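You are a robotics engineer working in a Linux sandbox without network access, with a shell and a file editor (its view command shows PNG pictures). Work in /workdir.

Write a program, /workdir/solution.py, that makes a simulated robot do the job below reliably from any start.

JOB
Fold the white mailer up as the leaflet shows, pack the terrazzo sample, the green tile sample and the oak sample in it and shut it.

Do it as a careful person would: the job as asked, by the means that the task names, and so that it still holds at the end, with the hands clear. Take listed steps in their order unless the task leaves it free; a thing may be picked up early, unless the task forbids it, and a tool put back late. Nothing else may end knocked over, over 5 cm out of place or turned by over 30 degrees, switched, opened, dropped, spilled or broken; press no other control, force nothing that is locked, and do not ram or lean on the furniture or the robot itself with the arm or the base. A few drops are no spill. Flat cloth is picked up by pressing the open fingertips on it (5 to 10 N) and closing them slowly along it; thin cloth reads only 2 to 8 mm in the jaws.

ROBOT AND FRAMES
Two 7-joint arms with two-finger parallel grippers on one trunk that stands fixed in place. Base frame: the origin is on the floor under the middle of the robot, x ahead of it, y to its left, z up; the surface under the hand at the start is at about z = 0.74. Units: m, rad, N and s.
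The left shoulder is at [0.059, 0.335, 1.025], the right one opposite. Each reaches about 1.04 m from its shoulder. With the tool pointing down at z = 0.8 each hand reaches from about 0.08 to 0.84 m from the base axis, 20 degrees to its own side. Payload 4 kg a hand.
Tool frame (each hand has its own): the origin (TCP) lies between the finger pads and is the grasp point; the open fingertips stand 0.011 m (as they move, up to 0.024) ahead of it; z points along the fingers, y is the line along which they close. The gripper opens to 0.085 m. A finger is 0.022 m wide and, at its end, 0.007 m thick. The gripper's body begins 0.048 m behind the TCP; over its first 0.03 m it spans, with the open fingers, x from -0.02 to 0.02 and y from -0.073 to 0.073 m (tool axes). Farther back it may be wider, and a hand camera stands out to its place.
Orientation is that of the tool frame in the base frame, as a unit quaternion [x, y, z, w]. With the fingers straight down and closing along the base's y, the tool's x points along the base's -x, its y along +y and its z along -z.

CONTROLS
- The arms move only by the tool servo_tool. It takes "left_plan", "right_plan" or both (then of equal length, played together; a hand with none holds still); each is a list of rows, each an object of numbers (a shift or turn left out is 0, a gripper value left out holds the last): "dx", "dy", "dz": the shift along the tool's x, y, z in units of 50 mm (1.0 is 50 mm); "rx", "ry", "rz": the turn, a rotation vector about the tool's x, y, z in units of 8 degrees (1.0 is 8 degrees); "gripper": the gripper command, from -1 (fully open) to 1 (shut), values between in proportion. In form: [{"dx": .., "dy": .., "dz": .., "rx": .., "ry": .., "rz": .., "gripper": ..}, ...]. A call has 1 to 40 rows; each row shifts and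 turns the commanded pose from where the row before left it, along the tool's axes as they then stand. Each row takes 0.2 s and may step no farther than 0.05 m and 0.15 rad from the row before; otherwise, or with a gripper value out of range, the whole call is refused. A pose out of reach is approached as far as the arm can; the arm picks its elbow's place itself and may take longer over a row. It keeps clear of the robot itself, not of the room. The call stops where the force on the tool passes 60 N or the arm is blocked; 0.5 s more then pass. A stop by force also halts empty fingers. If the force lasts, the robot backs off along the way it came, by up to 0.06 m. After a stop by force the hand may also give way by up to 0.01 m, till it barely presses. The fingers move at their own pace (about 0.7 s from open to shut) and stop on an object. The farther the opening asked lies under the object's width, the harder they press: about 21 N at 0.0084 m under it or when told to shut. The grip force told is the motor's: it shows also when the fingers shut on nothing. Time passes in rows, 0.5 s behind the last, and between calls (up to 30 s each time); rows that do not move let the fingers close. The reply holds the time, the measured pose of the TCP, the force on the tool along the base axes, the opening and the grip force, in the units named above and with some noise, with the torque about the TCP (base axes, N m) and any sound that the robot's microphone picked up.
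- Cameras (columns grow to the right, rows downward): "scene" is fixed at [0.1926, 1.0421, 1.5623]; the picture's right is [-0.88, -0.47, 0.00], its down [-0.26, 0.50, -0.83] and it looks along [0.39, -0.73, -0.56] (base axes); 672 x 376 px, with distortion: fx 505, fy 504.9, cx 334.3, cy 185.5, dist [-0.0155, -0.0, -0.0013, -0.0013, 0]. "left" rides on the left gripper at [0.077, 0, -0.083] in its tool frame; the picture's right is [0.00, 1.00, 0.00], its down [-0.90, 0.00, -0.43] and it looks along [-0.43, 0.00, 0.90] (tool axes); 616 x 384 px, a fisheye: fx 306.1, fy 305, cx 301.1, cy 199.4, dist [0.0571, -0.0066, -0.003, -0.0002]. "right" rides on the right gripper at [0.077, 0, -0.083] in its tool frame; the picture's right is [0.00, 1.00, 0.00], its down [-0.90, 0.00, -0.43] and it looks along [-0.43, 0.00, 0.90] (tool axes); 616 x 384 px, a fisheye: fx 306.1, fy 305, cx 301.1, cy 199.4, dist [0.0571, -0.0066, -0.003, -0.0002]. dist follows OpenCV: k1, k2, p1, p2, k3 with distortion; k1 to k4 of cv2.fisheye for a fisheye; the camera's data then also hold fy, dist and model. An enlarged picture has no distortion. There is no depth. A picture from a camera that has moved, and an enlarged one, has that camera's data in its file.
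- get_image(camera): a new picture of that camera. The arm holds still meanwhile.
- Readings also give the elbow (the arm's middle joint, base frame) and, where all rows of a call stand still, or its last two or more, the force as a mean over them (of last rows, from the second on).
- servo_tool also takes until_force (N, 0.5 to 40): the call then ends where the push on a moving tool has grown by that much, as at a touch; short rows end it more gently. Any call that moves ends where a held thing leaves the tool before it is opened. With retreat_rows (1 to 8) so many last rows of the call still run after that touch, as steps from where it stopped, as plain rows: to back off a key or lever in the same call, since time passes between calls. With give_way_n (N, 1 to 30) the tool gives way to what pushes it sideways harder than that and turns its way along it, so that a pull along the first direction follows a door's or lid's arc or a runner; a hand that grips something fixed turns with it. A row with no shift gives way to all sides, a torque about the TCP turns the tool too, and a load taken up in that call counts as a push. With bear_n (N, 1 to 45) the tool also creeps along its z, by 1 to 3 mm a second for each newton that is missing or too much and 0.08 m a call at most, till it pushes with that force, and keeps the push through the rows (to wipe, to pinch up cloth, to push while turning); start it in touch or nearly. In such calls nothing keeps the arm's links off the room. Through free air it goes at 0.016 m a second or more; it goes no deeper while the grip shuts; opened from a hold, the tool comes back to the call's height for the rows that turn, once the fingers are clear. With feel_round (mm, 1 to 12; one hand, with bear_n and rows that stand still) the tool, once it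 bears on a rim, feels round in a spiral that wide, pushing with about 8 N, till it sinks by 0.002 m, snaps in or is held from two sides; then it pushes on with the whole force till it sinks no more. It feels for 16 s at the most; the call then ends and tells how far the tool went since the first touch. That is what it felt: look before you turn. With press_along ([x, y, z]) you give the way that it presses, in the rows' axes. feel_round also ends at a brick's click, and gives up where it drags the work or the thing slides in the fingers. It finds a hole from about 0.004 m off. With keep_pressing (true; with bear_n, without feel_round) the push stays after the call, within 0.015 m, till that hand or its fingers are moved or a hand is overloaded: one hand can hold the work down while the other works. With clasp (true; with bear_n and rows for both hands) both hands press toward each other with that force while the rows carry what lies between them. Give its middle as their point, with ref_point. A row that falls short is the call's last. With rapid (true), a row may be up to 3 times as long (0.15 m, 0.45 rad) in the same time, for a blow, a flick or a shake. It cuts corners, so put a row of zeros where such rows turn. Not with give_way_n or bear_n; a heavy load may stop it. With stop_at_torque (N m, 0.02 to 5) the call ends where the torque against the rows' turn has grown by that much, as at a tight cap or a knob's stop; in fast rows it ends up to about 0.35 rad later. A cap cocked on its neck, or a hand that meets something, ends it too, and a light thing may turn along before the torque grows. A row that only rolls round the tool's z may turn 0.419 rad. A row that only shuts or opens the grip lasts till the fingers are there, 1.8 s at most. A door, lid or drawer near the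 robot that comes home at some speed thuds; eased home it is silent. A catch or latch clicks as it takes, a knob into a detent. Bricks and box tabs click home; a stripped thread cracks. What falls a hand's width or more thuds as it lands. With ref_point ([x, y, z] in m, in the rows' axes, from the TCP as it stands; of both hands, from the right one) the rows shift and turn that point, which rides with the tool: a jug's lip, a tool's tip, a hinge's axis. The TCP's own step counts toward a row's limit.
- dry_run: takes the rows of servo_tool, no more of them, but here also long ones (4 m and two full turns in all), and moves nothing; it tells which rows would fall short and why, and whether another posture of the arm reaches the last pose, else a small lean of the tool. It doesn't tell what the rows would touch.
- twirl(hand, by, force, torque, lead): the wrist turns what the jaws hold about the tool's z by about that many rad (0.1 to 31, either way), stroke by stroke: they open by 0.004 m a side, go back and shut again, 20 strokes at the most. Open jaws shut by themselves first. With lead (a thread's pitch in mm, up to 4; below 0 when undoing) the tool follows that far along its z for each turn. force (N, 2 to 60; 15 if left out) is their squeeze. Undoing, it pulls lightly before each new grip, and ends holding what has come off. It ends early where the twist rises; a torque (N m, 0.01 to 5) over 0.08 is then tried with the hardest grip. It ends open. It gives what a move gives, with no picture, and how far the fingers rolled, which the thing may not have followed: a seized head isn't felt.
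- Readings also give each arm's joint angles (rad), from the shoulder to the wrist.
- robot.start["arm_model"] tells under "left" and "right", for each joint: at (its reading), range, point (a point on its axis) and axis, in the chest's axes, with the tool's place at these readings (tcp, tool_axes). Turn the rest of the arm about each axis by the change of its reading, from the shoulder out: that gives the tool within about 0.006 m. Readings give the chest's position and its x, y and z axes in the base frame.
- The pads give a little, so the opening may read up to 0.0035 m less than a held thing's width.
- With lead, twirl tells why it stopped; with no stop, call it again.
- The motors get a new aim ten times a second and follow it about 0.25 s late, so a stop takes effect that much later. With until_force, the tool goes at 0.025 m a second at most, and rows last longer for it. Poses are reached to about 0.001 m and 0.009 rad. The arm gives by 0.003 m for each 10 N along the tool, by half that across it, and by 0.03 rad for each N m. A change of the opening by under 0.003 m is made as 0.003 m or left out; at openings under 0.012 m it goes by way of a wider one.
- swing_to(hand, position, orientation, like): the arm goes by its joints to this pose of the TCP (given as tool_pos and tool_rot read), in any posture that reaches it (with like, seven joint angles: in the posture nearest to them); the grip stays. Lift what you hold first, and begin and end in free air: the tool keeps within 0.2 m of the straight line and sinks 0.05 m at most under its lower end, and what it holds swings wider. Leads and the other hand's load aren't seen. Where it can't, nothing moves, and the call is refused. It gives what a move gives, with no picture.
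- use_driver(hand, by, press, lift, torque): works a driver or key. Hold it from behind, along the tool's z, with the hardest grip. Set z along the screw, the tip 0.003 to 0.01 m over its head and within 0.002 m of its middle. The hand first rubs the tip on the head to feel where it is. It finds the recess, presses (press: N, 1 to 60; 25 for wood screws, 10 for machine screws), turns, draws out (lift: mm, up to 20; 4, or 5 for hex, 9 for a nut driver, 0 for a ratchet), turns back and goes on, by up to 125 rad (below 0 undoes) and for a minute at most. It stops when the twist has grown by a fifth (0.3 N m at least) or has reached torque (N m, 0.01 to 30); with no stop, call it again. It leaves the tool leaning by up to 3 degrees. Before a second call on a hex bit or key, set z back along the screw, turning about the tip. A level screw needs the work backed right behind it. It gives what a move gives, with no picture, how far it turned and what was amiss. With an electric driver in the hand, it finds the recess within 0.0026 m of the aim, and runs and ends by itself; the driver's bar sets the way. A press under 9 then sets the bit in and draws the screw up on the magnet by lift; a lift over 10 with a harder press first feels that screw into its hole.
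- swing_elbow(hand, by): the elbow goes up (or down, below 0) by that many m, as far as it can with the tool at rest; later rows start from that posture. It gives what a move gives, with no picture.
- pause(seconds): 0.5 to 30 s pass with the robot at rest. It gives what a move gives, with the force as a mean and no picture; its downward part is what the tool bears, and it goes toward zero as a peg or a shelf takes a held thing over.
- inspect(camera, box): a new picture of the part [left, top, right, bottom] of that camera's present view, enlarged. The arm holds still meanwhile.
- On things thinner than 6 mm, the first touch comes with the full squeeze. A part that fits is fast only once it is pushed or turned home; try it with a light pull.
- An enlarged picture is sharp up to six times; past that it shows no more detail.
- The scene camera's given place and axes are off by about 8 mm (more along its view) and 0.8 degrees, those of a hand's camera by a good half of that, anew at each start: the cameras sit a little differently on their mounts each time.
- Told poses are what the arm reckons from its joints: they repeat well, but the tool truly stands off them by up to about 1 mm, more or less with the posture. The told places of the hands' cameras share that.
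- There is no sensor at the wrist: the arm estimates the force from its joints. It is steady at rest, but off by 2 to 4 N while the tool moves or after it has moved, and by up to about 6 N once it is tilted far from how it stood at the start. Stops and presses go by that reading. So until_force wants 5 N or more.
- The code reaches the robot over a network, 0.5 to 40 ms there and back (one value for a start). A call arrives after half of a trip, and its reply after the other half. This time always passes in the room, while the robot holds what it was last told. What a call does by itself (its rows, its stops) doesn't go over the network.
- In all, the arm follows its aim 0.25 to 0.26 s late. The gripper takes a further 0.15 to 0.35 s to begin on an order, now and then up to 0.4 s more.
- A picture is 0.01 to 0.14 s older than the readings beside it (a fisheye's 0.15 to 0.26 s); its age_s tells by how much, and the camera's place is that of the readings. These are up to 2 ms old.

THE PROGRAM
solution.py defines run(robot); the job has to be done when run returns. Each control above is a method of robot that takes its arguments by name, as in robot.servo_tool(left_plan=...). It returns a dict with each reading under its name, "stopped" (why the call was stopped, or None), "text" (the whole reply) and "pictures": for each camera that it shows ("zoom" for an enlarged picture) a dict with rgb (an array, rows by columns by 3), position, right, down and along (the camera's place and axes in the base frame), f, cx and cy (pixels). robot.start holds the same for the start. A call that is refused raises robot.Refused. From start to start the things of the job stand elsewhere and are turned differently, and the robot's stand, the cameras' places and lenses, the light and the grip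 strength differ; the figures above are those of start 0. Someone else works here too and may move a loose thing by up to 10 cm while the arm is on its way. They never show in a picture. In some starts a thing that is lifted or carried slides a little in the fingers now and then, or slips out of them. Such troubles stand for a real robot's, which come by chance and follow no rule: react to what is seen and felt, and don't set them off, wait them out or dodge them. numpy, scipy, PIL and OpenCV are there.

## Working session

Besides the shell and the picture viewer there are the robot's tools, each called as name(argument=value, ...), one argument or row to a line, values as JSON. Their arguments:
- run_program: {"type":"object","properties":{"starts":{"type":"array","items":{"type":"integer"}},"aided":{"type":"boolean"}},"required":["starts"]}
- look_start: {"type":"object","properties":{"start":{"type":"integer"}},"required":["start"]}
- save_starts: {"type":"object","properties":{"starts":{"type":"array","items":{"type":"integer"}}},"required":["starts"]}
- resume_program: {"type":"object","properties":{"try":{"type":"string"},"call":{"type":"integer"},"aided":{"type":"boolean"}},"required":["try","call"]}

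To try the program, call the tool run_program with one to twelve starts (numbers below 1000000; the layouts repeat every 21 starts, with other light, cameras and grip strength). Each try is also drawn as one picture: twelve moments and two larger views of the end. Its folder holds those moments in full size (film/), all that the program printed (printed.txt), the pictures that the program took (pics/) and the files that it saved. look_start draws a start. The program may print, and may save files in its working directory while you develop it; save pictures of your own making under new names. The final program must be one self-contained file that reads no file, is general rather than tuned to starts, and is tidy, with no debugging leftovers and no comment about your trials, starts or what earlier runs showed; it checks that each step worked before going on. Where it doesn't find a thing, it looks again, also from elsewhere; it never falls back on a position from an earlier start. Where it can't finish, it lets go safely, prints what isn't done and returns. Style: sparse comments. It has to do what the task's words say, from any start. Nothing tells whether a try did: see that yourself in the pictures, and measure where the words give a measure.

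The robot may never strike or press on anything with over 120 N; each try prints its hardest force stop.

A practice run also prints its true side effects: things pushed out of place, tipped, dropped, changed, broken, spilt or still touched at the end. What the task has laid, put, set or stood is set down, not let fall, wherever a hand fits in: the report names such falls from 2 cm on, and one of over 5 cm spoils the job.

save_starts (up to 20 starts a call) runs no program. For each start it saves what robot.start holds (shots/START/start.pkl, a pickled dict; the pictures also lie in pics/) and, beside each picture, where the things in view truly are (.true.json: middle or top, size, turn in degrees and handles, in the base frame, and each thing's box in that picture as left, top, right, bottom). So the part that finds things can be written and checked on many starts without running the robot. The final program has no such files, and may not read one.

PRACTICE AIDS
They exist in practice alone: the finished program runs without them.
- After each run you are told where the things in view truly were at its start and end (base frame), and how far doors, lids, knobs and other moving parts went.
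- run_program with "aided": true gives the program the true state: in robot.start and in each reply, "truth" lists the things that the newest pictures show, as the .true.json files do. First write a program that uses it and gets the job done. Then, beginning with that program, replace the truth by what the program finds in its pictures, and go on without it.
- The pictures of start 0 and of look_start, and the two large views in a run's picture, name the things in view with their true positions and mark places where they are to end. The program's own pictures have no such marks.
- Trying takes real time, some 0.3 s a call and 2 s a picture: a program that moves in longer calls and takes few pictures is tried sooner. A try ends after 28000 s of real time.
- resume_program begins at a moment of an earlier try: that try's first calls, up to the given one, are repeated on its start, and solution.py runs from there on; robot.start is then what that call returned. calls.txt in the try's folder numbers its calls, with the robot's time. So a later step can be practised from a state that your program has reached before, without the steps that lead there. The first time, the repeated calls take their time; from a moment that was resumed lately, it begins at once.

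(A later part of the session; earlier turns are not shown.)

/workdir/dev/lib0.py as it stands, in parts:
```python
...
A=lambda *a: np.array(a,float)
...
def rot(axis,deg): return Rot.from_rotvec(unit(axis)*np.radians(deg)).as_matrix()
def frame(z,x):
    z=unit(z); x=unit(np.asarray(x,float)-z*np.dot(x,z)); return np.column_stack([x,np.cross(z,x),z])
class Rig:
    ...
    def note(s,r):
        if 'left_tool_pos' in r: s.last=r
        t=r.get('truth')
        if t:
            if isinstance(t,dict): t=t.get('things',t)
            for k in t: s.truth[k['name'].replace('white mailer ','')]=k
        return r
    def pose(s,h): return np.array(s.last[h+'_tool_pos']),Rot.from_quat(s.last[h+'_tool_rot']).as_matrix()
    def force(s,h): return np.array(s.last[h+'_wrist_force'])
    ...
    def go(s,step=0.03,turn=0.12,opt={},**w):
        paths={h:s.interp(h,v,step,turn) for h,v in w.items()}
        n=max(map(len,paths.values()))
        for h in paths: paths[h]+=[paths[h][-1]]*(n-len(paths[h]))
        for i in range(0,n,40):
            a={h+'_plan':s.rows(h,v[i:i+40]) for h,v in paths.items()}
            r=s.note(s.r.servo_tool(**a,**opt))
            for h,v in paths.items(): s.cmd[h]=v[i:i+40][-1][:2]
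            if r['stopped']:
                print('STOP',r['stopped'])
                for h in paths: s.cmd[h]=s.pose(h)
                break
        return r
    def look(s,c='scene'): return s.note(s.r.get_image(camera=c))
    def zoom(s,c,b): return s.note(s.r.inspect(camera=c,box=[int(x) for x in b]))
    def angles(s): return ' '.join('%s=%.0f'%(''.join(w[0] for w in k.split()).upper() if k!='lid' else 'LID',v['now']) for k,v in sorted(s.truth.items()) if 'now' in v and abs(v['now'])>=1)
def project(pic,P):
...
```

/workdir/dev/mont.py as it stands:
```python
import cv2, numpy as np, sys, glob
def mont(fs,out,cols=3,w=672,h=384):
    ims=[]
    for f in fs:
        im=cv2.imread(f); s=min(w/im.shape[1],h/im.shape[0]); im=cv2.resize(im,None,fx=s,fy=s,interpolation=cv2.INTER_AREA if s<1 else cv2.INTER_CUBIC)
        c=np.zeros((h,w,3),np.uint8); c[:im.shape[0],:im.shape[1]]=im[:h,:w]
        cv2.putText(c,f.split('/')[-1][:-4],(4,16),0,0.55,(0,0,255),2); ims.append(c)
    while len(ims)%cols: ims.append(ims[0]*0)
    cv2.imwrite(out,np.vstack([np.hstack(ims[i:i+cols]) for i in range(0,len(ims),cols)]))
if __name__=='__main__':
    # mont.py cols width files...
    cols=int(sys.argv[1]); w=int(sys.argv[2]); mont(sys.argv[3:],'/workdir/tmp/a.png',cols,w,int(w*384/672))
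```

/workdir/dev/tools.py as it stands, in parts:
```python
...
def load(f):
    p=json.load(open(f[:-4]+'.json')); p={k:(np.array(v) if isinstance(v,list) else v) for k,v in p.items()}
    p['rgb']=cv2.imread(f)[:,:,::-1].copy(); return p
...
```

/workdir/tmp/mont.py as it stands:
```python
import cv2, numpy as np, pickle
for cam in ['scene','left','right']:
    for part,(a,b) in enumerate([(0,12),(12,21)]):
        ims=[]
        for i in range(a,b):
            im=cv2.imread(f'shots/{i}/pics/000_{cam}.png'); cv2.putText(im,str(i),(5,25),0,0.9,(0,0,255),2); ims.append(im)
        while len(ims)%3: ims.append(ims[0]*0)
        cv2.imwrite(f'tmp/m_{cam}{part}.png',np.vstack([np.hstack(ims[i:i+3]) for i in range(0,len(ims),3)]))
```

View /workdir/tmp/a.png

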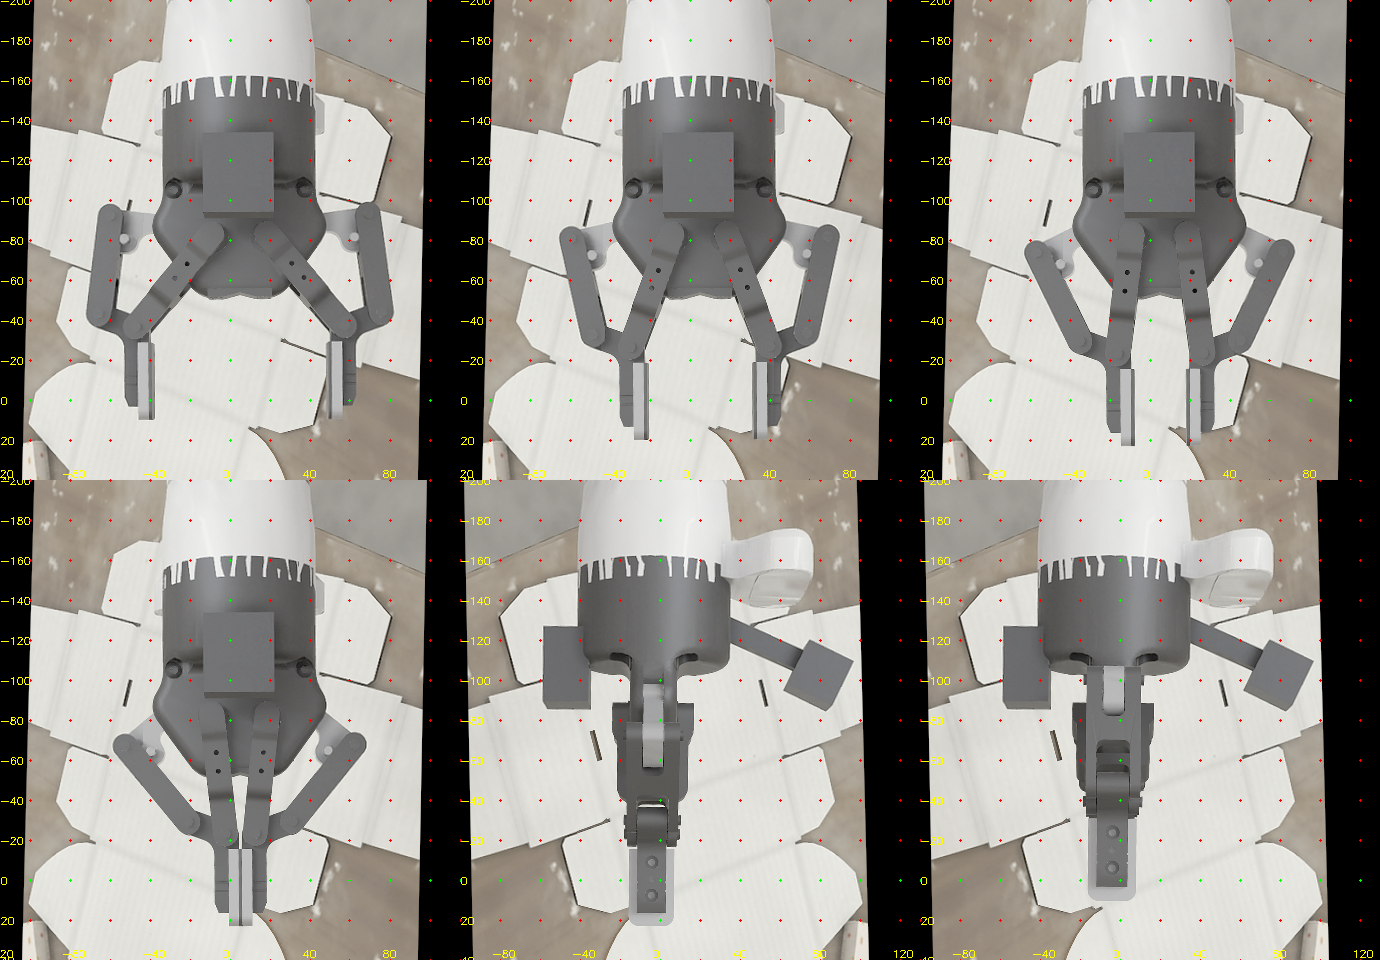

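View /workdir/tmp/b.png

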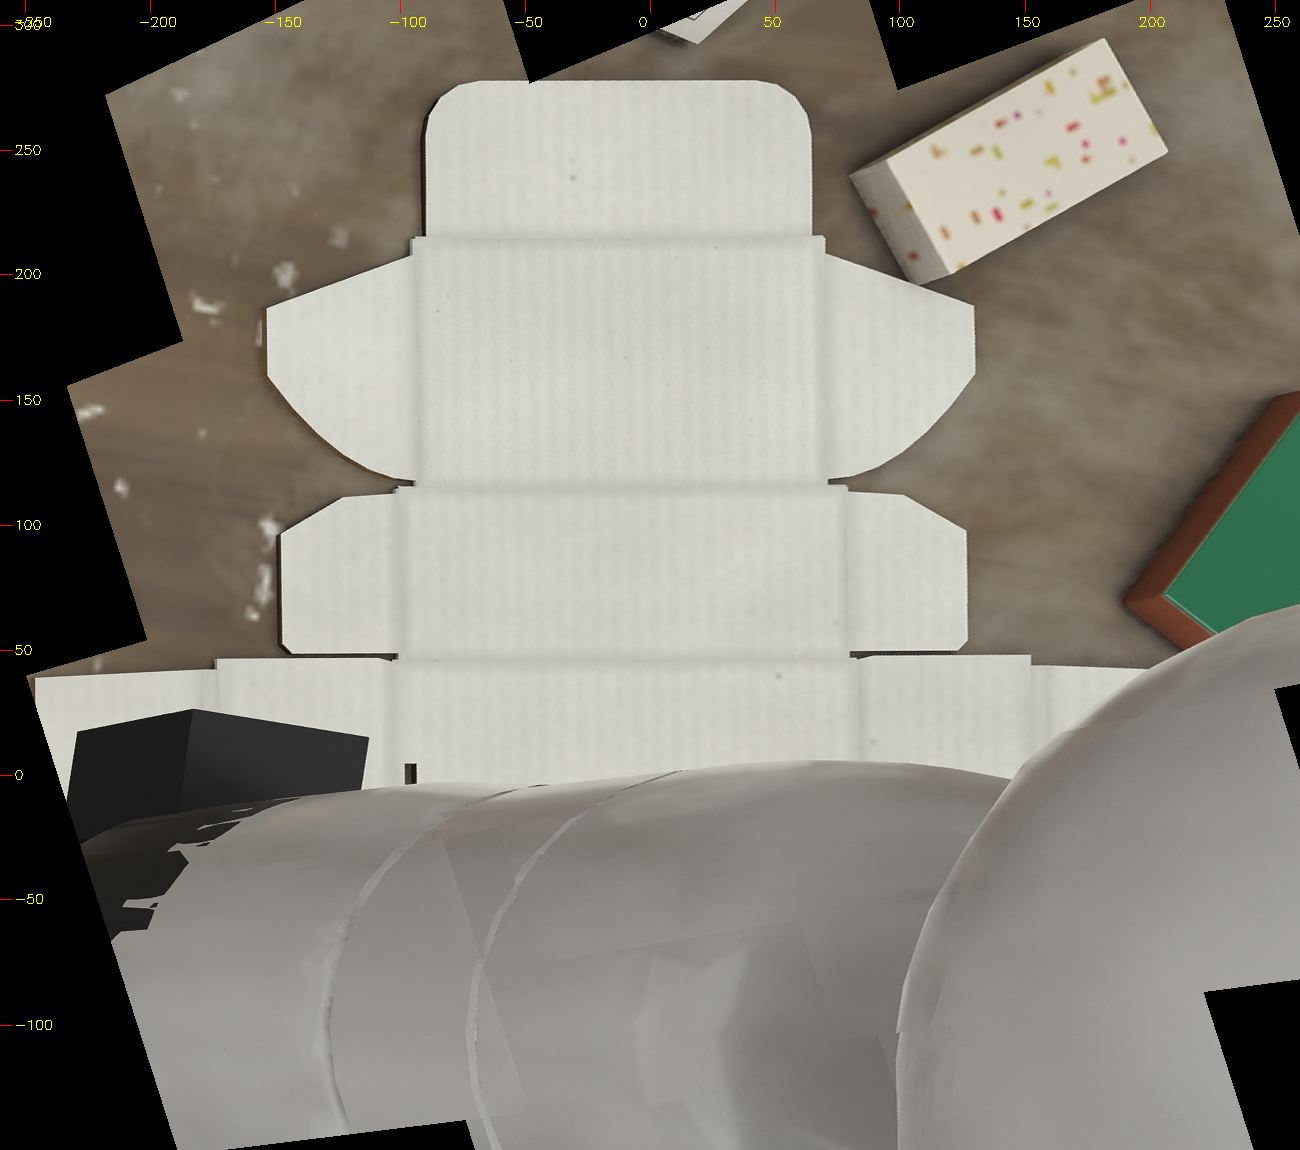

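```bash
cd /workdir; python3 - <<'E'
s=open('dev/lib0.py').read()
s=s.replace("""            if r['stopped']:
                print('STOP',r['stopped'])""","""            bad=[l for l in r['text'].split('\\n') if 'out of reach' in l]
            if r['stopped'] or bad:
                print('STOP',r['stopped'],bad)""")
s+='''
GEO={'mailer':(0,0),'back wall':(0,86),'front wall':(0,-86),'left outer wall':(-128,0),'right outer wall':(128,0)}
PIV={'back wall':(0,51.6),'front wall':(0,-51.6),'left outer wall':(-93.3,0),'right outer wall':(93.3,0)}
class MF:
    def __init__(s,x,y,a,z=.74): s.o=A(x,y,z); s.R=rot([0,0,1],np.degrees(a))
    def p(s,*v): return s.o+s.R@A(*v)/1000
    def inv(s,p): return s.R.T@(p-s.o)*1000
    def tip(s,v,z,x,g=None,off=(0,0,24)):
        R=s.R@frame(z,x); return (s.p(*v)-R@A(*off)/1000,R,g)
def swing(g,h,wp,like=None):
    k={} if like is None else {'like':list(map(float,like))}
    r=g.note(g.r.swing_to(hand=h,position=list(map(float,wp[0])),orientation=list(map(float,Rot.from_matrix(wp[1]).as_quat())),**k)); g.cmd[h]=g.pose(h); return r
def st(g,M,tag=''):
    o=tag
    for h in ('left','right'):
        p,R=g.pose(h); o+=' | %s tip %s F %s'%(h[0],np.round(M.inv(p+R[:,2]*.024),1),np.round(M.R.T@g.force(h),1))
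    print('%.1f'%g.last['time_s'],o,[l for l in g.last['text'].split('\\n') if 'sound' in l or 'hear' in l])
def tr(g,c='scene'):
    g.truth={}; g.look(c); m=g.truth.get('white mailer',{}); print('   T:',g.angles(),m.get('centre'),m.get('yaw'),m.get('tilt'))
'''
open('dev/lib0.py','w').write(s)
E
python3 -c "
import json;print(json.load(open('/workdir/tmp/poses.json'))['9'])"
cat > dev/e3.py <<'E'
def run(robot):
    g=Rig(robot)
    M=MF(*POSE)
    DN=(0,0,-1)
    hz=(0.5,0.1,-0.87)
    g.go(left=[M.tip((-70,20,100),hz,(0,-1,0),1)],right=[M.tip((45,-140,100),DN,(0,-1,0),1)])
    g.go(left=[M.tip((-60,25,15),hz,(0,-1,0),1)],right=[M.tip((45,-140,10),DN,(0,-1,0),1)]); st(g,M,'above')
    g.go(right=[M.tip((45,-140,-3),DN,(0,-1,0),1)],step=.002,opt=dict(until_force=6)); st(g,M,'touch')
    g.go(right=[g.cmd['right']+(None,)]*3); st(g,M,'still')
    g.go(right=[M.tip((45,-140,1),DN,(0,-1,0),1)]); st(g,M,'up')
    g.go(left=[M.tip((-60,25,0),hz,(0,-1,0),1)],step=.002,opt=dict(until_force=15)); st(g,M,'hold')
    g.go(left=[g.cmd['left']+(None,)]*3); st(g,M,'still')
    g.go(right=[M.tip((45,-127,1),DN,(0,-1,0),1,(-11,0,24))]); st(g,M,'near')
    for y in (-122,-121,-120,-119,-118):
        g.go(right=[M.tip((45,y,1),DN,(0,-1,0),1,(-11,0,24))]); st(g,M,'push%d'%y)
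    for a in (3,6,10,15,20,30,45,60,75,90):
        r=66.4; t=np.radians(a)
        g.go(right=[M.tip((45,-51.6-r*np.cos(t),1+r*np.sin(t)*(0.8 if a>10 else 1)),DN,(0,-1,0),1,(-11,0,24))],step=.003); st(g,M,'a%d'%a)
        if a in (10,30,60,90): tr(g,'right')
    tr(g)
    g.go(right=[M.tip((45,-125,50),DN,(0,-1,0),1,(-11,0,24))],step=.01); tr(g,'right'); 
    robot.pause(seconds=10); tr(g,'right')
E
(cat dev/lib0.py; python3 -c "
import json;print('POSE=',json.load(open('/workdir/tmp/poses.json'))['9'])"; cat dev/e3.py) > solution.py
```

```text
[0.5480754685274799, 0.02505280387371194, -1.4040431589554958]
```

run_program(
  starts=[9],
  aided=true,
)

```text
start 9: the program ran to its end; ended at 40 s after 32 calls; force stops 0; side effects: sample box is still touched; picture: runs/006_start9/film.png
truly, at the start (base frame, m): white mailer middle [0.548, 0.025, 0.741], turned -80.0 degrees; terrazzo sample middle [0.817, -0.083, 0.748], turned -52.0 degrees; white mailer inside top [0.552, 0.026, 0.743], turned -80.0 degrees; green tile sample middle [0.689, -0.208, 0.748], turned 152.0 degrees; oak sample middle [0.757, 0.349, 0.748], turned 42.0 degrees; white mailer right inner wall middle [0.581, -0.175, 0.741], turned to 0.0 degrees (shut 90.0, open 0.0); white mailer right wall top middle [0.575, -0.139, 0.741], turned to -0.0 degrees (shut 90.0, open 0.0); white mailer right front ear middle [0.483, -0.1, 0.741], turned to -0.0 degrees (shut 90.0, open 0.0); white mailer left front ear middle [0.446, 0.122, 0.741], turned to -0.0 degrees (shut 90.0, open 0.0); white mailer right outer wall middle [0.569, -0.101, 0.741], turned to -0.0 degrees (shut 90.0, open 0.0); white mailer left outer wall middle [0.527, 0.151, 0.741], turned to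 -0.0 degrees (shut 90.0, open 0.0); white mailer left wall top middle [0.521, 0.188, 0.741], turned to 0.0 degrees (shut 90.0, open 0.0); white mailer left inner wall middle [0.514, 0.225, 0.741], turned to 0.0 degrees (shut 90.0, open 0.0); white mailer front wall middle [0.463, 0.011, 0.741], turned to 0.0 degrees (shut 90.0, open 0.0); white mailer right back ear middle [0.65, -0.072, 0.741], turned to 0.0 degrees (shut 90.0, open 0.0); white mailer left back ear middle [0.613, 0.15, 0.741], turned to 0.0 degrees (shut 90.0, open 0.0)
truly, at the end (base frame, m): white mailer middle [0.549, 0.025, 0.741], turned -80.0 degrees; terrazzo sample middle [0.818, -0.083, 0.748], turned -52.0 degrees; white mailer inside top [0.553, 0.025, 0.743], turned -80.0 degrees; green tile sample middle [0.689, -0.208, 0.748], turned 152.0 degrees; oak sample middle [0.757, 0.349, 0.748], turned 42.0 degrees; white mailer left outer wall middle [0.527, 0.151, 0.741], turned to 0.0 degrees (shut 90.0, open 0.0); white mailer left back ear middle [0.613, 0.15, 0.742], turned to 0.0 degrees (shut 90.0, open 0.0); white mailer back wall middle [0.634, 0.039, 0.741], turned to 0.0 degrees (shut 90.0, open 0.0); white mailer front wall middle [0.464, 0.01, 0.742], turned to 1.2 degrees (shut 90.0, open 0.0); white mailer left wall top middle [0.521, 0.188, 0.741], turned to -0.0 degrees (shut 90.0, open 0.0); white mailer right front ear middle [0.484, -0.101, 0.742], turned to 0.0 degrees (shut 90.0, open 0.0); white mailer left front ear middle [0.446, 0.122, 0.742], turned to 0.0 degrees (shut 90.0, open 0.0); white mailer left inner wall middle [0.514, 0.225, 0.741], turned to -0.0 degrees (shut 90.0, open 0.0); white mailer left lid wing middle [0.698, 0.159, 0.742], turned to 0.0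 degrees (shut 90.0, open 0.0); white mailer lid middle [0.717, 0.054, 0.741], turned to -0.0 degrees (shut 90.0, open 0.0); white mailer right outer wall middle [0.57, -0.101, 0.742], turned to 0.0 degrees (shut 90.0, open 0.0)
truly, parts that move: white mailer right inner wall turns from 90 (shut) to 0 (open) degrees: 0 at the start, 0 to 0 on the way, 0 at the end; white mailer right wall top turns from 90 (shut) to 0 (open) degrees: -0 at the start, -0 to -0 on the way, 0 at the end; white mailer right front ear turns from 90 (shut) to 0 (open) degrees: -0 at the start, -0 to -0 on the way, 0 at the end; white mailer left front ear turns from 90 (shut) to 0 (open) degrees: -0 at the start, -0 to -0 on the way, 0 at the end; white mailer right outer wall turns from 90 (shut) to 0 (open) degrees: -0 at the start, -0 to -0 on the way, 0 at the end; white mailer left outer wall turns from 90 (shut) to 0 (open) degrees: -0 at the start, -0 to -0 on the way, 0 at the end; white mailer left wall top turns from 90 (shut) to 0 (open) degrees: 0 at the start, 0 to 0 on the way, -0 at the end; white mailer left inner wall turns from 90 (shut) to 0 (open) degrees: 0 at the start, 0 to 0 on the way, -0 at the end
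4.6 -139.8   -0.1] F [3.9 0.5 6.1] []
6.7 still | l tip [-59.4  25.4  14.7] F [ 0.5  1.6 -1.4] | r tip [  44.6 -139.8   -0.1] F [4.1 0.4 6.2] []
7.4 up | l tip [-59.4  25.4  14.7] F [ 0.5  1.4 -1.3] | r tip [  44.7 -139.9    0.6] F [ 2.4  0.6 -0.4] []
9.5 hold | l tip [-59.5  25.7   4.1] F [ 0.1 -0.1  6.8] | r tip [  44.6 -139.8    1. ] F [ 2.4  0.6 -0.4] []
10.6 still | l tip [-59.4  25.7   4. ] F [0.1 0.2 6.8] | r tip [  44.6 -139.8    1. ] F [ 2.4  0.6 -0.5] []
11.3 near | l tip [-59.4  25.7   4. ] F [-0.1  0.   6.8] | r tip [  45.2 -138.8    1. ] F [ 1.6 -0.4  0.1] []
12.1 push-122 | l tip [-59.4  25.7   4. ] F [0.  0.1 7. ] | r tip [  44.3 -133.1    1.2] F [ 1.7 -1.2 -0.4] []
12.8 push-121 | l tip [-59.4  25.7   4. ] F [0.1 0.2 6.9] | r tip [  45.1 -132.     1.2] F [ 2.2 -1.6 -0.9] []
13.5 push-120 | l tip [-59.4  25.8   4. ] F [0.  0.2 6.8] | r tip [  44.7 -131.5    1.2] F [ 1.4 -0.8 -0.6] []
14.2 push-119 | l tip [-59.4  25.8   4. ] F [0.  0.3 6.9] | r tip [  44.6 -131.2    1.3] F [ 1.9 -2.5 -0.3] []
14.9 push-118 | l tip [-59.3  26.1   4.1] F [-0.2  0.4  7.4] | r tip [  44.9 -130.6    1.2] F [ 1.5 -4.4  0.9] []
16.0 a3 | l tip [-59.3  26.2   4.1] F [-0.1  0.5  7.6] | r tip [  44.9 -129.1    4.7] F [ 2.8 -0.8 -0.8] []
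16.9 a6 | l tip [-59.3  26.2   4.1] F [-0.6  0.3  7.6] | r tip [  44.6 -129.4    7.9] F [ 2.3 -1.4 -0.8] []
17.8 a10 | l tip [-59.3  26.2   4.1] F [0.  0.3 7.6] | r tip [  45.2 -128.3   12.1] F [ 2.7 -1.3 -2.1] []
   T: FW=1 [0.549, 0.025, 0.741] -80.0 0
18.6 a15 | l tip [-59.3  26.2   4.1] F [-0.3  0.4  7.5] | r tip [  44.7 -127.3   14.4] F [ 2.7 -0.2 -2.2] []
19.5 a20 | l tip [-59.3  26.2   4.1] F [-0.4  0.5  7.5] | r tip [  44.9 -125.    18.8] F [ 2.4  0.1 -0.3] []
20.8 a30 | l tip [-59.3  26.2   4.1] F [-0.2  0.5  7.5] | r tip [  44.9 -120.1   27.4] F [ 1.1  0.2 -2.3] []
   T: FW=1 [0.549, 0.025, 0.741] -80.0 0
22.6 a45 | l tip [-59.3  26.2   4.1] F [-0.   0.4  7.6] | r tip [  44.4 -110.2   38.7] F [ 2.2 -1.1 -2.1] []
24.3 a60 | l tip [-59.3  26.2   4.1] F [-0.   0.4  7.5] | r tip [ 44.3 -96.3  46.1] F [ 2.4 -0.5 -0.6] []
   T: FW=1 [0.549, 0.025, 0.741] -80.0 0
26.0 a75 | l tip [-59.3  26.2   4.1] F [-0.1  0.5  7.4] | r tip [ 44.6 -79.4  51.7] F [ 3.9 -0.2 -1.8] []
27.8 a90 | l tip [-59.2  26.1   4.1] F [-0.   0.4  7.5] | r tip [ 45.  -62.7  53.5] F [ 2.3  0.8 -2.2] []
   T: FW=1 [0.549, 0.025, 0.741] -80.0 0
   T: FW=1 [0.549, 0.025, 0.741] -80.0 0
   T: FW=1 [0.549, 0.025, 0.741] -80.0 0
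   T: FW=1 [0.549, 0.025, 0.741] -80.0 0
```

```bash
cd /workdir; head -8 runs/006_start9/printed.txt; ls runs/006_start9/pics/ runs/006_start9/film; python3 dev/mont.py 2 800 runs/006_start9/film/0[45]* $(ls runs/006_start9/pics/*right.png | sed -n 2,3p)
```

```text
3.6 above | l tip [-59.4  25.4  14.2] F [ 0.5  1.5 -1.3] | r tip [  44.3 -140.3    9.5] F [2.3 0.3 2. ] []
5.5 touch | l tip [-59.4  25.3  14.7] F [ 0.5  1.4 -1.3] | r tip [  44.6 -139.8   -0.1] F [3.9 0.5 6.1] []
6.7 still | l tip [-59.4  25.4  14.7] F [ 0.5  1.6 -1.4] | r tip [  44.6 -139.8   -0.1] F [4.1 0.4 6.2] []
7.4 up | l tip [-59.4  25.4  14.7] F [ 0.5  1.4 -1.3] | r tip [  44.7 -139.9    0.6] F [ 2.4  0.6 -0.4] []
9.5 hold | l tip [-59.5  25.7   4.1] F [ 0.1 -0.1  6.8] | r tip [  44.6 -139.8    1. ] F [ 2.4  0.6 -0.4] []
10.6 still | l tip [-59.4  25.7   4. ] F [0.1 0.2 6.8] | r tip [  44.6 -139.8    1. ] F [ 2.4  0.6 -0.5] []
11.3 near | l tip [-59.4  25.7   4. ] F [-0.1  0.   6.8] | r tip [  45.2 -138.8    1. ] F [ 1.6 -0.4  0.1] []
12.1 push-122 | l tip [-59.4  25.7   4. ] F [0.  0.1 7. ] | r tip [  44.3 -133.1    1.2] F [ 1.7 -1.2 -0.4] []
runs/006_start9/film:
00_0s.png
01_6s.png
02_6s.png
03_11s.png
04_16s.png
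05_23s.png
06_23s.png
07_28s.png
08_28s.png
09_40s.png
10_40s.png
11_40s.png

runs/006_start9/pics/:
000_left.json
000_left.png
000_right.json
000_right.png
000_scene.json
000_scene.png
020_right.json
020_right.png
024_right.json
024_right.png
028_right.json
028_right.png
032_right.json
032_right.png
033_scene.json
033_scene.png
035_right.json
035_right.png
038_right.json
038_right.png
```

View /workdir/tmp/a.png

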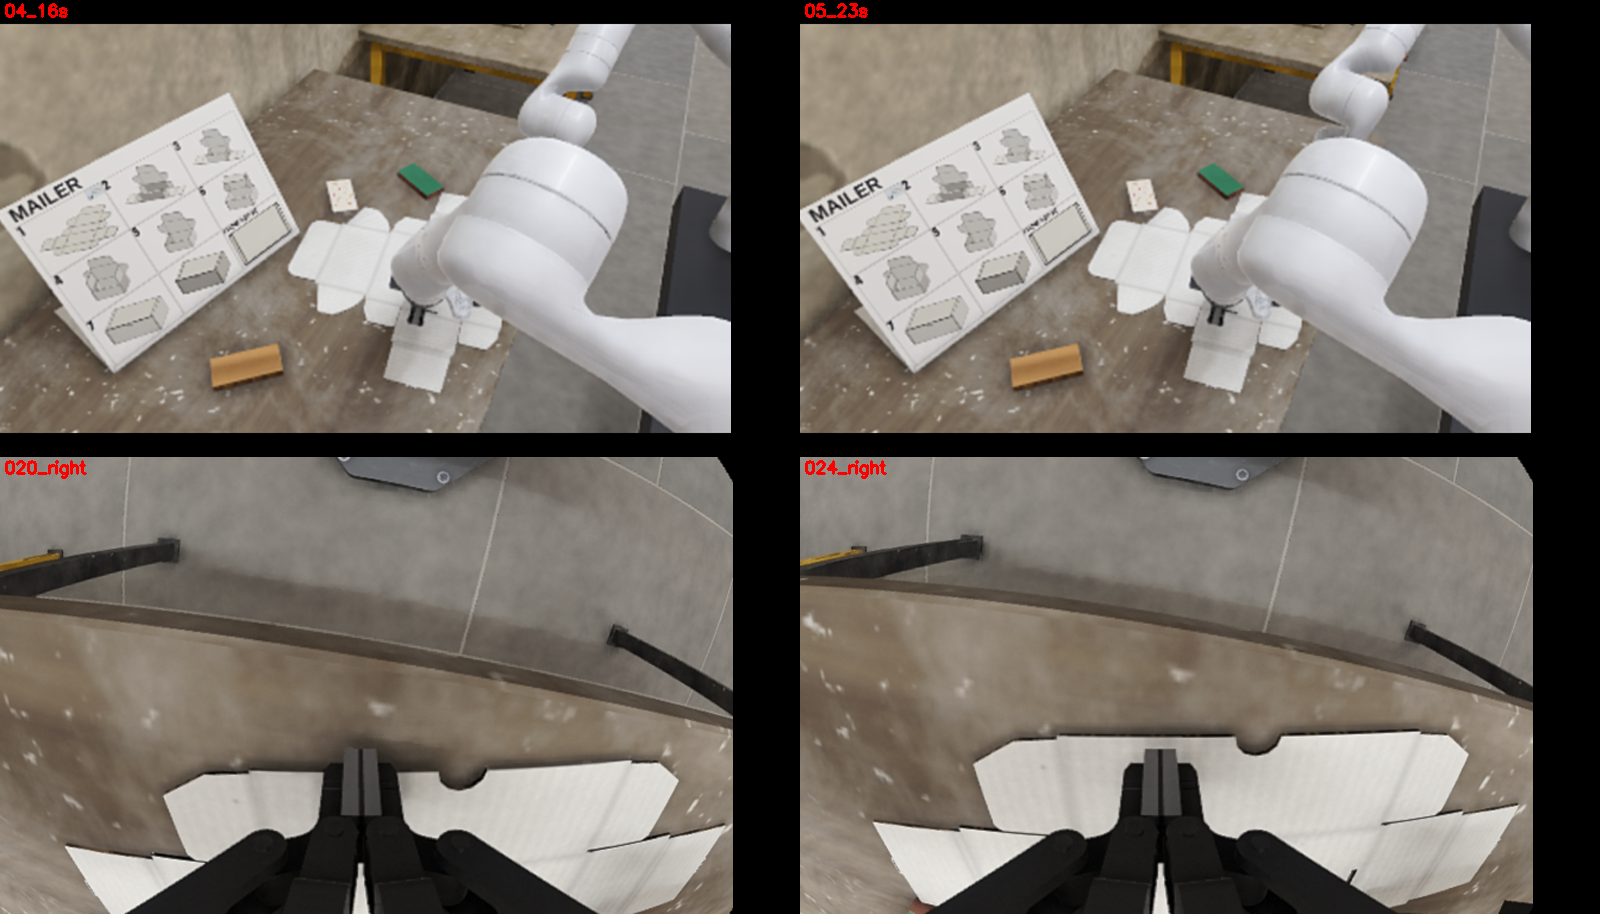

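```bash
cd /workdir; sed -i "s/'%s=%.0f'/'%s=%.1f'/; s/abs(v\['now'\])>=1)/abs(v['now'])>=.5)/" dev/lib0.py; cat > dev/mk.sh <<'E'
#!/bin/bash
# mk.sh start file
cd /workdir; (cat dev/lib0.py; python3 -c "
import json;print('POSE=',json.load(open('/workdir/tmp/poses.json'))['$1'])"; cat dev/$2) > solution.py; python3 -m py_compile solution.py
E
chmod +x dev/mk.sh; cat > dev/e4.py <<'E'
def run(robot):
    g=Rig(robot)
    M=MF(*POSE)
    hz=(0.5,0.1,-0.87)
    def f(y,z,lean=0): return M.tip((45,y,z),(0,np.sin(np.radians(lean)),-np.cos(np.radians(lean))),(-1,0,0),1,(0,-6.5,24))
    print(M.R.T@f(0,0)[1])
    g.go(left=[M.tip((-70,20,100),hz,(0,-1,0),1)],right=[f(-140,100)])
    g.go(left=[M.tip((-60,25,15),hz,(0,-1,0),1)],right=[f(-135,10)]); st(g,M,'above')
    g.go(left=[M.tip((-60,25,-4),hz,(0,-1,0),1)],step=.005); st(g,M,'hold')
    for lean,z0,pre in ((0,.5,3),(6,1.5,3),(0,.5,5)):
        g.go(right=[f(-126,12,lean),f(-126,z0,lean),f(-122,z0,lean)],step=.005); st(g,M,'near')
        g.go(right=[f(-120.3+pre,z0,lean)],step=.002); st(g,M,'push')
        for z in (3,6,12):
            g.go(right=[f(-51.6-np.sqrt(68.7**2-z*z)+pre,z0+z,lean)],step=.0015); st(g,M,'z%d'%z); tr(g,'right')
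        if g.truth['front wall']['now']>6: break
    else: return
    for a in (15,20,30,45,60,75,90):
        r=66.4; t=np.radians(a)
        g.go(right=[f(-51.6-r*np.cos(t),1+r*np.sin(t)*.8,lean)],step=.003); st(g,M,'a%d'%a)
        if a in (30,60,90): tr(g,'right')
    g.go(right=[f(-125,50,lean)],step=.01); tr(g,'right'); 
    robot.pause(seconds=10); tr(g,'right')
E
dev/mk.sh 9 e4.py
```

```text
(no output)
```

run_program(
  starts=[9],
  aided=true,
)

```text
start 9: the program ran to its end; ended at 26 s after 27 calls; force stops 0; side effects: sample box is still touched; picture: runs/007_start9/film.png
truly, at the start (base frame, m): white mailer middle [0.548, 0.025, 0.741], turned -80.0 degrees; terrazzo sample middle [0.817, -0.083, 0.748], turned -52.0 degrees; white mailer inside top [0.552, 0.026, 0.743], turned -80.0 degrees; green tile sample middle [0.689, -0.208, 0.748], turned 152.0 degrees; oak sample middle [0.757, 0.349, 0.748], turned 42.0 degrees; white mailer right inner wall middle [0.581, -0.175, 0.741], turned to 0.0 degrees (shut 90.0, open 0.0); white mailer right wall top middle [0.575, -0.139, 0.741], turned to -0.0 degrees (shut 90.0, open 0.0); white mailer right front ear middle [0.483, -0.1, 0.741], turned to -0.0 degrees (shut 90.0, open 0.0); white mailer left front ear middle [0.446, 0.122, 0.741], turned to -0.0 degrees (shut 90.0, open 0.0); white mailer right outer wall middle [0.569, -0.101, 0.741], turned to -0.0 degrees (shut 90.0, open 0.0); white mailer left outer wall middle [0.527, 0.151, 0.741], turned to -0.0 degrees (shut 90.0, open 0.0); white mailer left wall top middle [0.521, 0.188, 0.741], turned to 0.0 degrees (shut 90.0, open 0.0); white mailer left inner wall middle [0.514, 0.225, 0.741], turned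 to 0.0 degrees (shut 90.0, open 0.0); white mailer front wall middle [0.463, 0.011, 0.741], turned to 0.0 degrees (shut 90.0, open 0.0); white mailer right back ear middle [0.65, -0.072, 0.741], turned to 0.0 degrees (shut 90.0, open 0.0); white mailer left back ear middle [0.613, 0.15, 0.741], turned to 0.0 degrees (shut 90.0, open 0.0)
truly, at the end (base frame, m): white mailer middle [0.548, 0.025, 0.741], turned -81.0 degrees; terrazzo sample middle [0.817, -0.083, 0.748], turned -52.0 degrees; white mailer inside top [0.552, 0.025, 0.743], turned -81.0 degrees; green tile sample middle [0.689, -0.208, 0.748], turned 152.0 degrees; oak sample middle [0.757, 0.349, 0.748], turned 42.0 degrees; white mailer front wall middle [0.464, 0.011, 0.742], turned to 0.0 degrees (shut 90.0, open 0.0); white mailer left outer wall middle [0.527, 0.151, 0.741], turned to 0.0 degrees (shut 90.0, open 0.0); white mailer left back ear middle [0.613, 0.15, 0.742], turned to 0.0 degrees (shut 90.0, open 0.0); white mailer right front ear middle [0.483, -0.1, 0.742], turned to 0.0 degrees (shut 90.0, open 0.0); white mailer back wall middle [0.633, 0.039, 0.741], turned to 0.0 degrees (shut 90.0, open 0.0); white mailer left wall top middle [0.521, 0.188, 0.742], turned to -0.0 degrees (shut 90.0, open 0.0); white mailer left front ear middle [0.446, 0.122, 0.742], turned to 0.0 degrees (shut 90.0, open 0.0); white mailer left inner wall middle [0.515, 0.225, 0.742], turned to -0.0 degrees (shut 90.0, open 0.0); white mailer right outer wall middle [0.569, -0.102, 0.742], turned to 0.0 degrees (shut 90.0, open 0.0); white mailer left lid wing middle [0.698, 0.159, 0.741], turned to 0.0 degrees (shut 90.0, open 0.0); white mailer lid middle [0.716, 0.053, 0.741], turned to -0.0 degrees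 (shut 90.0, open 0.0)
truly, parts that move: white mailer right inner wall turns from 90 (shut) to 0 (open) degrees: 0 at the start, 0 to 0 on the way, 0 at the end; white mailer right wall top turns from 90 (shut) to 0 (open) degrees: -0 at the start, -0 to -0 on the way, -0 at the end; white mailer right front ear turns from 90 (shut) to 0 (open) degrees: -0 at the start, -0 to -0 on the way, 0 at the end; white mailer left front ear turns from 90 (shut) to 0 (open) degrees: -0 at the start, -0 to -0 on the way, 0 at the end; white mailer right outer wall turns from 90 (shut) to 0 (open) degrees: -0 at the start, -0 to -0 on the way, 0 at the end; white mailer left outer wall turns from 90 (shut) to 0 (open) degrees: -0 at the start, -0 to -0 on the way, 0 at the end; white mailer left wall top turns from 90 (shut) to 0 (open) degrees: 0 at the start, 0 to 0 on the way, -0 at the end; white mailer left inner wall turns from 90 (shut) to 0 (open) degrees: 0 at the start, 0 to 0 on the way, -0 at the end
[[-1. -0.  0.]
 [ 0.  1.  0.]
 [ 0.  0. -1.]]
4.3 above | l tip [-60.   25.2  14.8] F [ 1.7 -0.4  0. ] | r tip [  44.5 -129.1   10.1] F [ 2.1 -1.  -1.1] []
5.6 hold | l tip [-59.7  25.7   4. ] F [-2.  -2.7 14.7] | r tip [  44.4 -129.3   10.1] F [ 2.3 -0.8 -0.4] []
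7.3 near | l tip [-59.7  25.7   4. ] F [-1.9 -2.6 14.6] | r tip [  44.1 -117.6    2.9] F [ 3.1 -4.5  4.6] []
8.4 push | l tip [-59.7  25.7   4. ] F [-2.  -2.7 14.7] | r tip [  43.6 -111.9    2.9] F [ 2.5 -1.6  5. ] []
9.5 z3 | l tip [-59.7  25.7   4. ] F [-1.9 -2.6 14.8] | r tip [  44.8 -111.8    2.9] F [ 0.9 -0.3 -1. ] []
   T:  [0.548, 0.025, 0.741] -81.0 0
10.7 z6 | l tip [-59.6  25.8   4. ] F [-1.9 -2.7 14.8] | r tip [  44.4 -111.1    6.9] F [ 0.2  0.8 -2.2] []
   T:  [0.548, 0.025, 0.741] -81.0 0
12.2 z12 | l tip [-59.6  25.8   4. ] F [-1.6 -2.6 15. ] | r tip [  44.2 -110.4   12.1] F [ 0.5 -0.2 -1.4] []
   T:  [0.548, 0.025, 0.741] -81.0 0
14.2 near | l tip [-59.5  25.8   4. ] F [-1.6 -2.5 14.6] | r tip [  43.8 -116.6    3.1] F [ 0.4 -0.2  1. ] []
15.3 push | l tip [-59.5  25.8   4. ] F [-2.  -2.4 14.5] | r tip [  44.6 -111.6    3.2] F [ 0.7 -3.2  1.5] []
16.4 z3 | l tip [-59.5  25.8   4. ] F [-1.9 -2.4 14.7] | r tip [  44.8 -110.8    5.1] F [ 1.4 -0.6 -1.1] []
   T:  [0.548, 0.025, 0.741] -81.0 0
17.6 z6 | l tip [-59.5  25.8   4. ] F [-1.8 -2.3 14.8] | r tip [  43.9 -110.6    8. ] F [-0.1 -0.5 -1. ] []
   T:  [0.548, 0.025, 0.741] -81.0 0
19.1 z12 | l tip [-59.5  25.8   4. ] F [-1.6 -2.6 14.7] | r tip [  44.3 -110.7   13.8] F [ 1.3  1.4 -1.3] []
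   T:  [0.548, 0.025, 0.741] -81.0 0
21.0 near | l tip [-59.5  25.9   4. ] F [-1.6 -2.4 14.4] | r tip [  43.8 -116.5    2.8] F [ 1.6 -2.2  2.5] []
22.3 push | l tip [-59.5  25.9   4. ] F [-1.6 -2.4 14.6] | r tip [  43.9 -109.5    2.8] F [ 1.2 -3.3  4.2] []
23.4 z3 | l tip [-59.5  25.9   4. ] F [-1.6 -2.4 14.8] | r tip [  44.7 -108.5    4.1] F [ 0.8 -0.4 -3.3] []
   T:  [0.548, 0.025, 0.741] -81.0 0
24.6 z6 | l tip [-59.5  25.9   4. ] F [-1.6 -2.4 14.7] | r tip [  44.2 -108.7    6.9] F [ 0.8  0.5 -1.8] []
   T:  [0.548, 0.025, 0.741] -81.0 0
26.1 z12 | l tip [-59.5  25.9   4. ] F [-1.6 -2.4 14.6] | r tip [  44.8 -107.5   12.7] F [ 3.7  0.3 -2.8] []
   T:  [0.548, 0.025, 0.741] -81.0 0
```

```bash
cd /workdir; sed -i "s/1,(0,-6.5,24))/1,(0,6.5,24))/" dev/e4.py; python3 - <<'E'
s=open('/workdir/dev/e4.py').read()
s=s.replace("    print(M.R.T@f(0,0)[1])\n","""    P=A(.5,-.36,.74)
    for gr in (1,):
      for ax,angs in ((0,(0,10,20,35,50)),(1,(-10,-20,-35,-50))):
        out=[]
        for a in angs:
            R=frame([0,0,-1],[-1,0,0])@rot(np.eye(3)[ax],a) if ax==0 else frame([0,0,-1],[1,0,0])@rot([0,0,1],90)@rot([0,1,0],a)
            w=lambda z:(P+A(0,0,z)-R[:,2]*.024,R,gr)
            g.go(right=[w(.05),w(.012)]); g.go(right=[w(-.004)],step=.004); r=g.go(right=[w(-.004)]*2)
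            p,Q=g.pose('right'); out.append((a,np.round(Q[2],2).tolist(),round((p[2]+Q[2,2]*.024-.74)*1000,1),r['right_wrist_force'][2],r['right_opening'])); g.go(right=[w(.05)])
        print(ax,out)
    g.go(right=[w(.15)])
""")
open('/workdir/dev/e4.py','w').write(s)
E
dev/mk.sh 9 e4.py
```

```text
(no output)
```

run_program(
  starts=[9],
  aided=true,
)

```text
start 9: the program ran to its end; ended at 69 s after 64 calls; force stops 0; side effects: sample box is still touched; picture: runs/008_start9/film.png
truly, at the start (base frame, m): white mailer middle [0.548, 0.025, 0.741], turned -80.0 degrees; terrazzo sample middle [0.817, -0.083, 0.748], turned -52.0 degrees; white mailer inside top [0.552, 0.026, 0.743], turned -80.0 degrees; green tile sample middle [0.689, -0.208, 0.748], turned 152.0 degrees; oak sample middle [0.757, 0.349, 0.748], turned 42.0 degrees; white mailer right inner wall middle [0.581, -0.175, 0.741], turned to 0.0 degrees (shut 90.0, open 0.0); white mailer right wall top middle [0.575, -0.139, 0.741], turned to -0.0 degrees (shut 90.0, open 0.0); white mailer right front ear middle [0.483, -0.1, 0.741], turned to -0.0 degrees (shut 90.0, open 0.0); white mailer left front ear middle [0.446, 0.122, 0.741], turned to -0.0 degrees (shut 90.0, open 0.0); white mailer right outer wall middle [0.569, -0.101, 0.741], turned to -0.0 degrees (shut 90.0, open 0.0); white mailer left outer wall middle [0.527, 0.151, 0.741], turned to -0.0 degrees (shut 90.0, open 0.0); white mailer left wall top middle [0.521, 0.188, 0.741], turned to 0.0 degrees (shut 90.0, open 0.0); white mailer left inner wall middle [0.514, 0.225, 0.741], turned to 0.0 degrees (shut 90.0, open 0.0); white mailer front wall middle [0.463, 0.011, 0.741], turned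 to 0.0 degrees (shut 90.0, open 0.0); white mailer right back ear middle [0.65, -0.072, 0.741], turned to 0.0 degrees (shut 90.0, open 0.0); white mailer left back ear middle [0.613, 0.15, 0.741], turned to 0.0 degrees (shut 90.0, open 0.0)
truly, at the end (base frame, m): white mailer middle [0.548, 0.025, 0.741], turned -81.0 degrees; terrazzo sample middle [0.817, -0.083, 0.748], turned -52.0 degrees; white mailer inside top [0.552, 0.026, 0.743], turned -81.0 degrees; green tile sample middle [0.689, -0.208, 0.748], turned 152.0 degrees; oak sample middle [0.757, 0.349, 0.748], turned 42.0 degrees; white mailer left outer wall middle [0.527, 0.151, 0.741], turned to 0.0 degrees (shut 90.0, open 0.0); white mailer front wall middle [0.464, 0.011, 0.742], turned to 0.0 degrees (shut 90.0, open 0.0); white mailer left back ear middle [0.613, 0.15, 0.741], turned to 0.0 degrees (shut 90.0, open 0.0); white mailer right front ear middle [0.483, -0.1, 0.742], turned to -0.0 degrees (shut 90.0, open 0.0); white mailer back wall middle [0.633, 0.039, 0.741], turned to 0.0 degrees (shut 90.0, open 0.0); white mailer left wall top middle [0.521, 0.188, 0.742], turned to -0.0 degrees (shut 90.0, open 0.0); white mailer left front ear middle [0.446, 0.122, 0.741], turned to 0.0 degrees (shut 90.0, open 0.0); white mailer left inner wall middle [0.515, 0.225, 0.742], turned to -0.0 degrees (shut 90.0, open 0.0); white mailer right outer wall middle [0.569, -0.101, 0.741], turned to -0.0 degrees (shut 90.0, open 0.0); white mailer left lid wing middle [0.698, 0.159, 0.741], turned to 0.0 degrees (shut 90.0, open 0.0); white mailer lid middle [0.716, 0.053, 0.741], turned to -0.0 degrees (shut 90.0, open 0.0)
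truly, parts that move: white mailer right inner wall turns from 90 (shut) to 0 (open) degrees: 0 at the start, 0 to 0 on the way, 0 at the end; white mailer right wall top turns from 90 (shut) to 0 (open) degrees: -0 at the start, -0 to -0 on the way, -0 at the end; white mailer right front ear turns from 90 (shut) to 0 (open) degrees: -0 at the start, -0 to -0 on the way, -0 at the end; white mailer left front ear turns from 90 (shut) to 0 (open) degrees: -0 at the start, -0 to -0 on the way, 0 at the end; white mailer right outer wall turns from 90 (shut) to 0 (open) degrees: -0 at the start, -0 to -0 on the way, -0 at the end; white mailer left outer wall turns from 90 (shut) to 0 (open) degrees: -0 at the start, -0 to -0 on the way, 0 at the end; white mailer left wall top turns from 90 (shut) to 0 (open) degrees: 0 at the start, 0 to 0 on the way, -0 at the end; white mailer left inner wall turns from 90 (shut) to 0 (open) degrees: 0 at the start, 0 to 0 on the way, -0 at the end
-0.2, -0.98], np.float64(46.0), 1.0, 0.0), (-35, [0.02, -0.2, -0.98], np.float64(46.0), 0.9, 0.0), (-50, [0.02, -0.2, -0.98], np.float64(46.0), 0.9, 0.0)]
STOP None ['right hand out of reach, approached as far as the arm can: row 1 (row 1: joint 7 at its end (1 is at the shoulder); short by 0.011 m and 0.122 rad)']
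47.3 above | l tip [-59.3  25.3  14.9] F [-0.4  0.2 -1. ] | r tip [  44.8 -143.6   11.3] F [2.2 0.3 0.8] []
48.6 hold | l tip [-59.   25.4   3.6] F [ 0.  -2.3 13. ] | r tip [  44.9 -143.8   11.5] F [2.2 0.3 0.7] []
50.3 near | l tip [-59.   25.3   3.6] F [-0.2 -2.4 13.2] | r tip [  44.7 -131.1    2.2] F [ 3.1  0.1 -1.9] []
51.4 push | l tip [-59.   25.3   3.6] F [-0.  -2.4 13.3] | r tip [  45.2 -125.7    2.6] F [ 2.4 -0.  -1.5] []
52.5 z3 | l tip [-59.   25.3   3.6] F [-0.1 -2.5 13.4] | r tip [  44.8 -125.8    5.1] F [ 2.4 -0.  -1.4] []
   T:  [0.548, 0.025, 0.741] -81.0 0
53.7 z6 | l tip [-58.9  25.4   3.6] F [-0.  -2.4 13.4] | r tip [  44.7 -125.6    8.4] F [ 0.4  2.8 -2.3] []
   T:  [0.548, 0.025, 0.741] -81.0 0
55.2 z12 | l tip [-58.9  25.4   3.6] F [ 0.2 -2.4 13.3] | r tip [  44.4 -124.7   14.4] F [ 1.7  0.5 -1.1] []
   T:  [0.548, 0.025, 0.741] -81.0 0
57.2 near | l tip [-58.9  25.4   3.6] F [ 0.  -2.2 13.2] | r tip [  44.9 -130.5    2.2] F [ 1.7 -0.8 -1.6] []
58.3 push | l tip [-58.9  25.4   3.6] F [-0.  -2.4 13.3] | r tip [  44.3 -126.     2.7] F [ 2.  -2.   0.1] []
59.4 z3 | l tip [-58.9  25.4   3.6] F [ 0.1 -2.4 13.1] | r tip [  45.  -125.5    5.4] F [ 0.7 -0.6 -2.1] []
   T:  [0.548, 0.025, 0.741] -81.0 0
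60.6 z6 | l tip [-58.9  25.4   3.6] F [ 0.1 -2.2 13.3] | r tip [  44.7 -125.3    8.3] F [ 1.9  1.8 -1.2] []
   T:  [0.548, 0.025, 0.741] -81.0 0
62.1 z12 | l tip [-58.9  25.4   3.6] F [ 0.  -2.3 13.2] | r tip [  45.3 -124.1   14.4] F [ 1.4 -0.5 -3.4] []
   T:  [0.548, 0.025, 0.741] -81.0 0
63.9 near | l tip [-58.8  25.4   3.6] F [ 0.  -2.3 13.1] | r tip [  44.4 -130.     2.2] F [ 1.4 -0.4 -1.9] []
65.2 push | l tip [-58.8  25.4   3.6] F [ 0.2 -2.3 13.1] | r tip [  44.6 -123.3    3.1] F [ 1.8 -1.   1.3] []
66.3 z3 | l tip [-58.8  25.5   3.6] F [ 0.2 -2.1 13.2] | r tip [  44.4 -122.7    5.1] F [ 1.6 -0.3 -1.2] []
   T:  [0.548, 0.025, 0.741] -81.0 0
67.4 z6 | l tip [-58.8  25.5   3.6] F [ 0.2 -2.1 13.2] | r tip [  44.5 -123.     7.9] F [ 1.3 -0.4 -1.9] []
   T:  [0.548, 0.025, 0.741] -81.0 0
69.0 z12 | l tip [-58.8  25.5   3.6] F [-0.2 -2.8 14.4] | r tip [  44.5 -121.9   14.3] F [ 2.1  0.  -2.4] []
   T:  [0.548, 0.025, 0.741] -81.0 0
```

```bash
cd /workdir; grep -v STOP runs/008_start9/printed.txt | head -2 | sed 's/np.float64//g'; grep -c STOP runs/008_start9/printed.txt; grep STOP runs/008_start9/printed.txt | cut -c60-200 | head -5
```

```text
0 [(0, [0.0, -0.0, -1.0], (-0.2), 9.5, 0.0), (10, [-0.0, -0.17, -0.98], (0.5), 11.4, 0.0), (20, [-0.0, -0.34, -0.94], (1.3), 14.6, 0.0), (35, [0.0, -0.58, -0.81], (2.3), 14.5, 0.0), (50, [-0.0, -0.77, -0.63], (4.2), 19.1, 0.0)]
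1 [(-10, [0.02, -0.2, -0.98], (46.0), 0.9, 0.0), (-20, [0.02, -0.2, -0.98], (46.0), 1.0, 0.0), (-35, [0.02, -0.2, -0.98], (46.0), 0.9, 0.0), (-50, [0.02, -0.2, -0.98], (46.0), 0.9, 0.0)]
17
he arm can: row 12 (row 12: joint 7 at its end (1 is at the shoulder); short by 0.0 m and 0.052 rad)']
he arm can: row 1 (row 1: joint 7 at its end (1 is at the shoulder); short by 0.003 m and 0.035 rad)']
he arm can: row 1 (row 1: joint 7 at its end (1 is at the shoulder); short by 0.01 m and 0.105 rad)']
he arm can: row 1 (row 1: joint 7 at its end (1 is at the shoulder); short by 0.002 m and 0.105 rad)']
he arm can: row 1 (row 1: joint 7 at its end (1 is at the shoulder); short by 0.002 m and 0.105 rad)']
```

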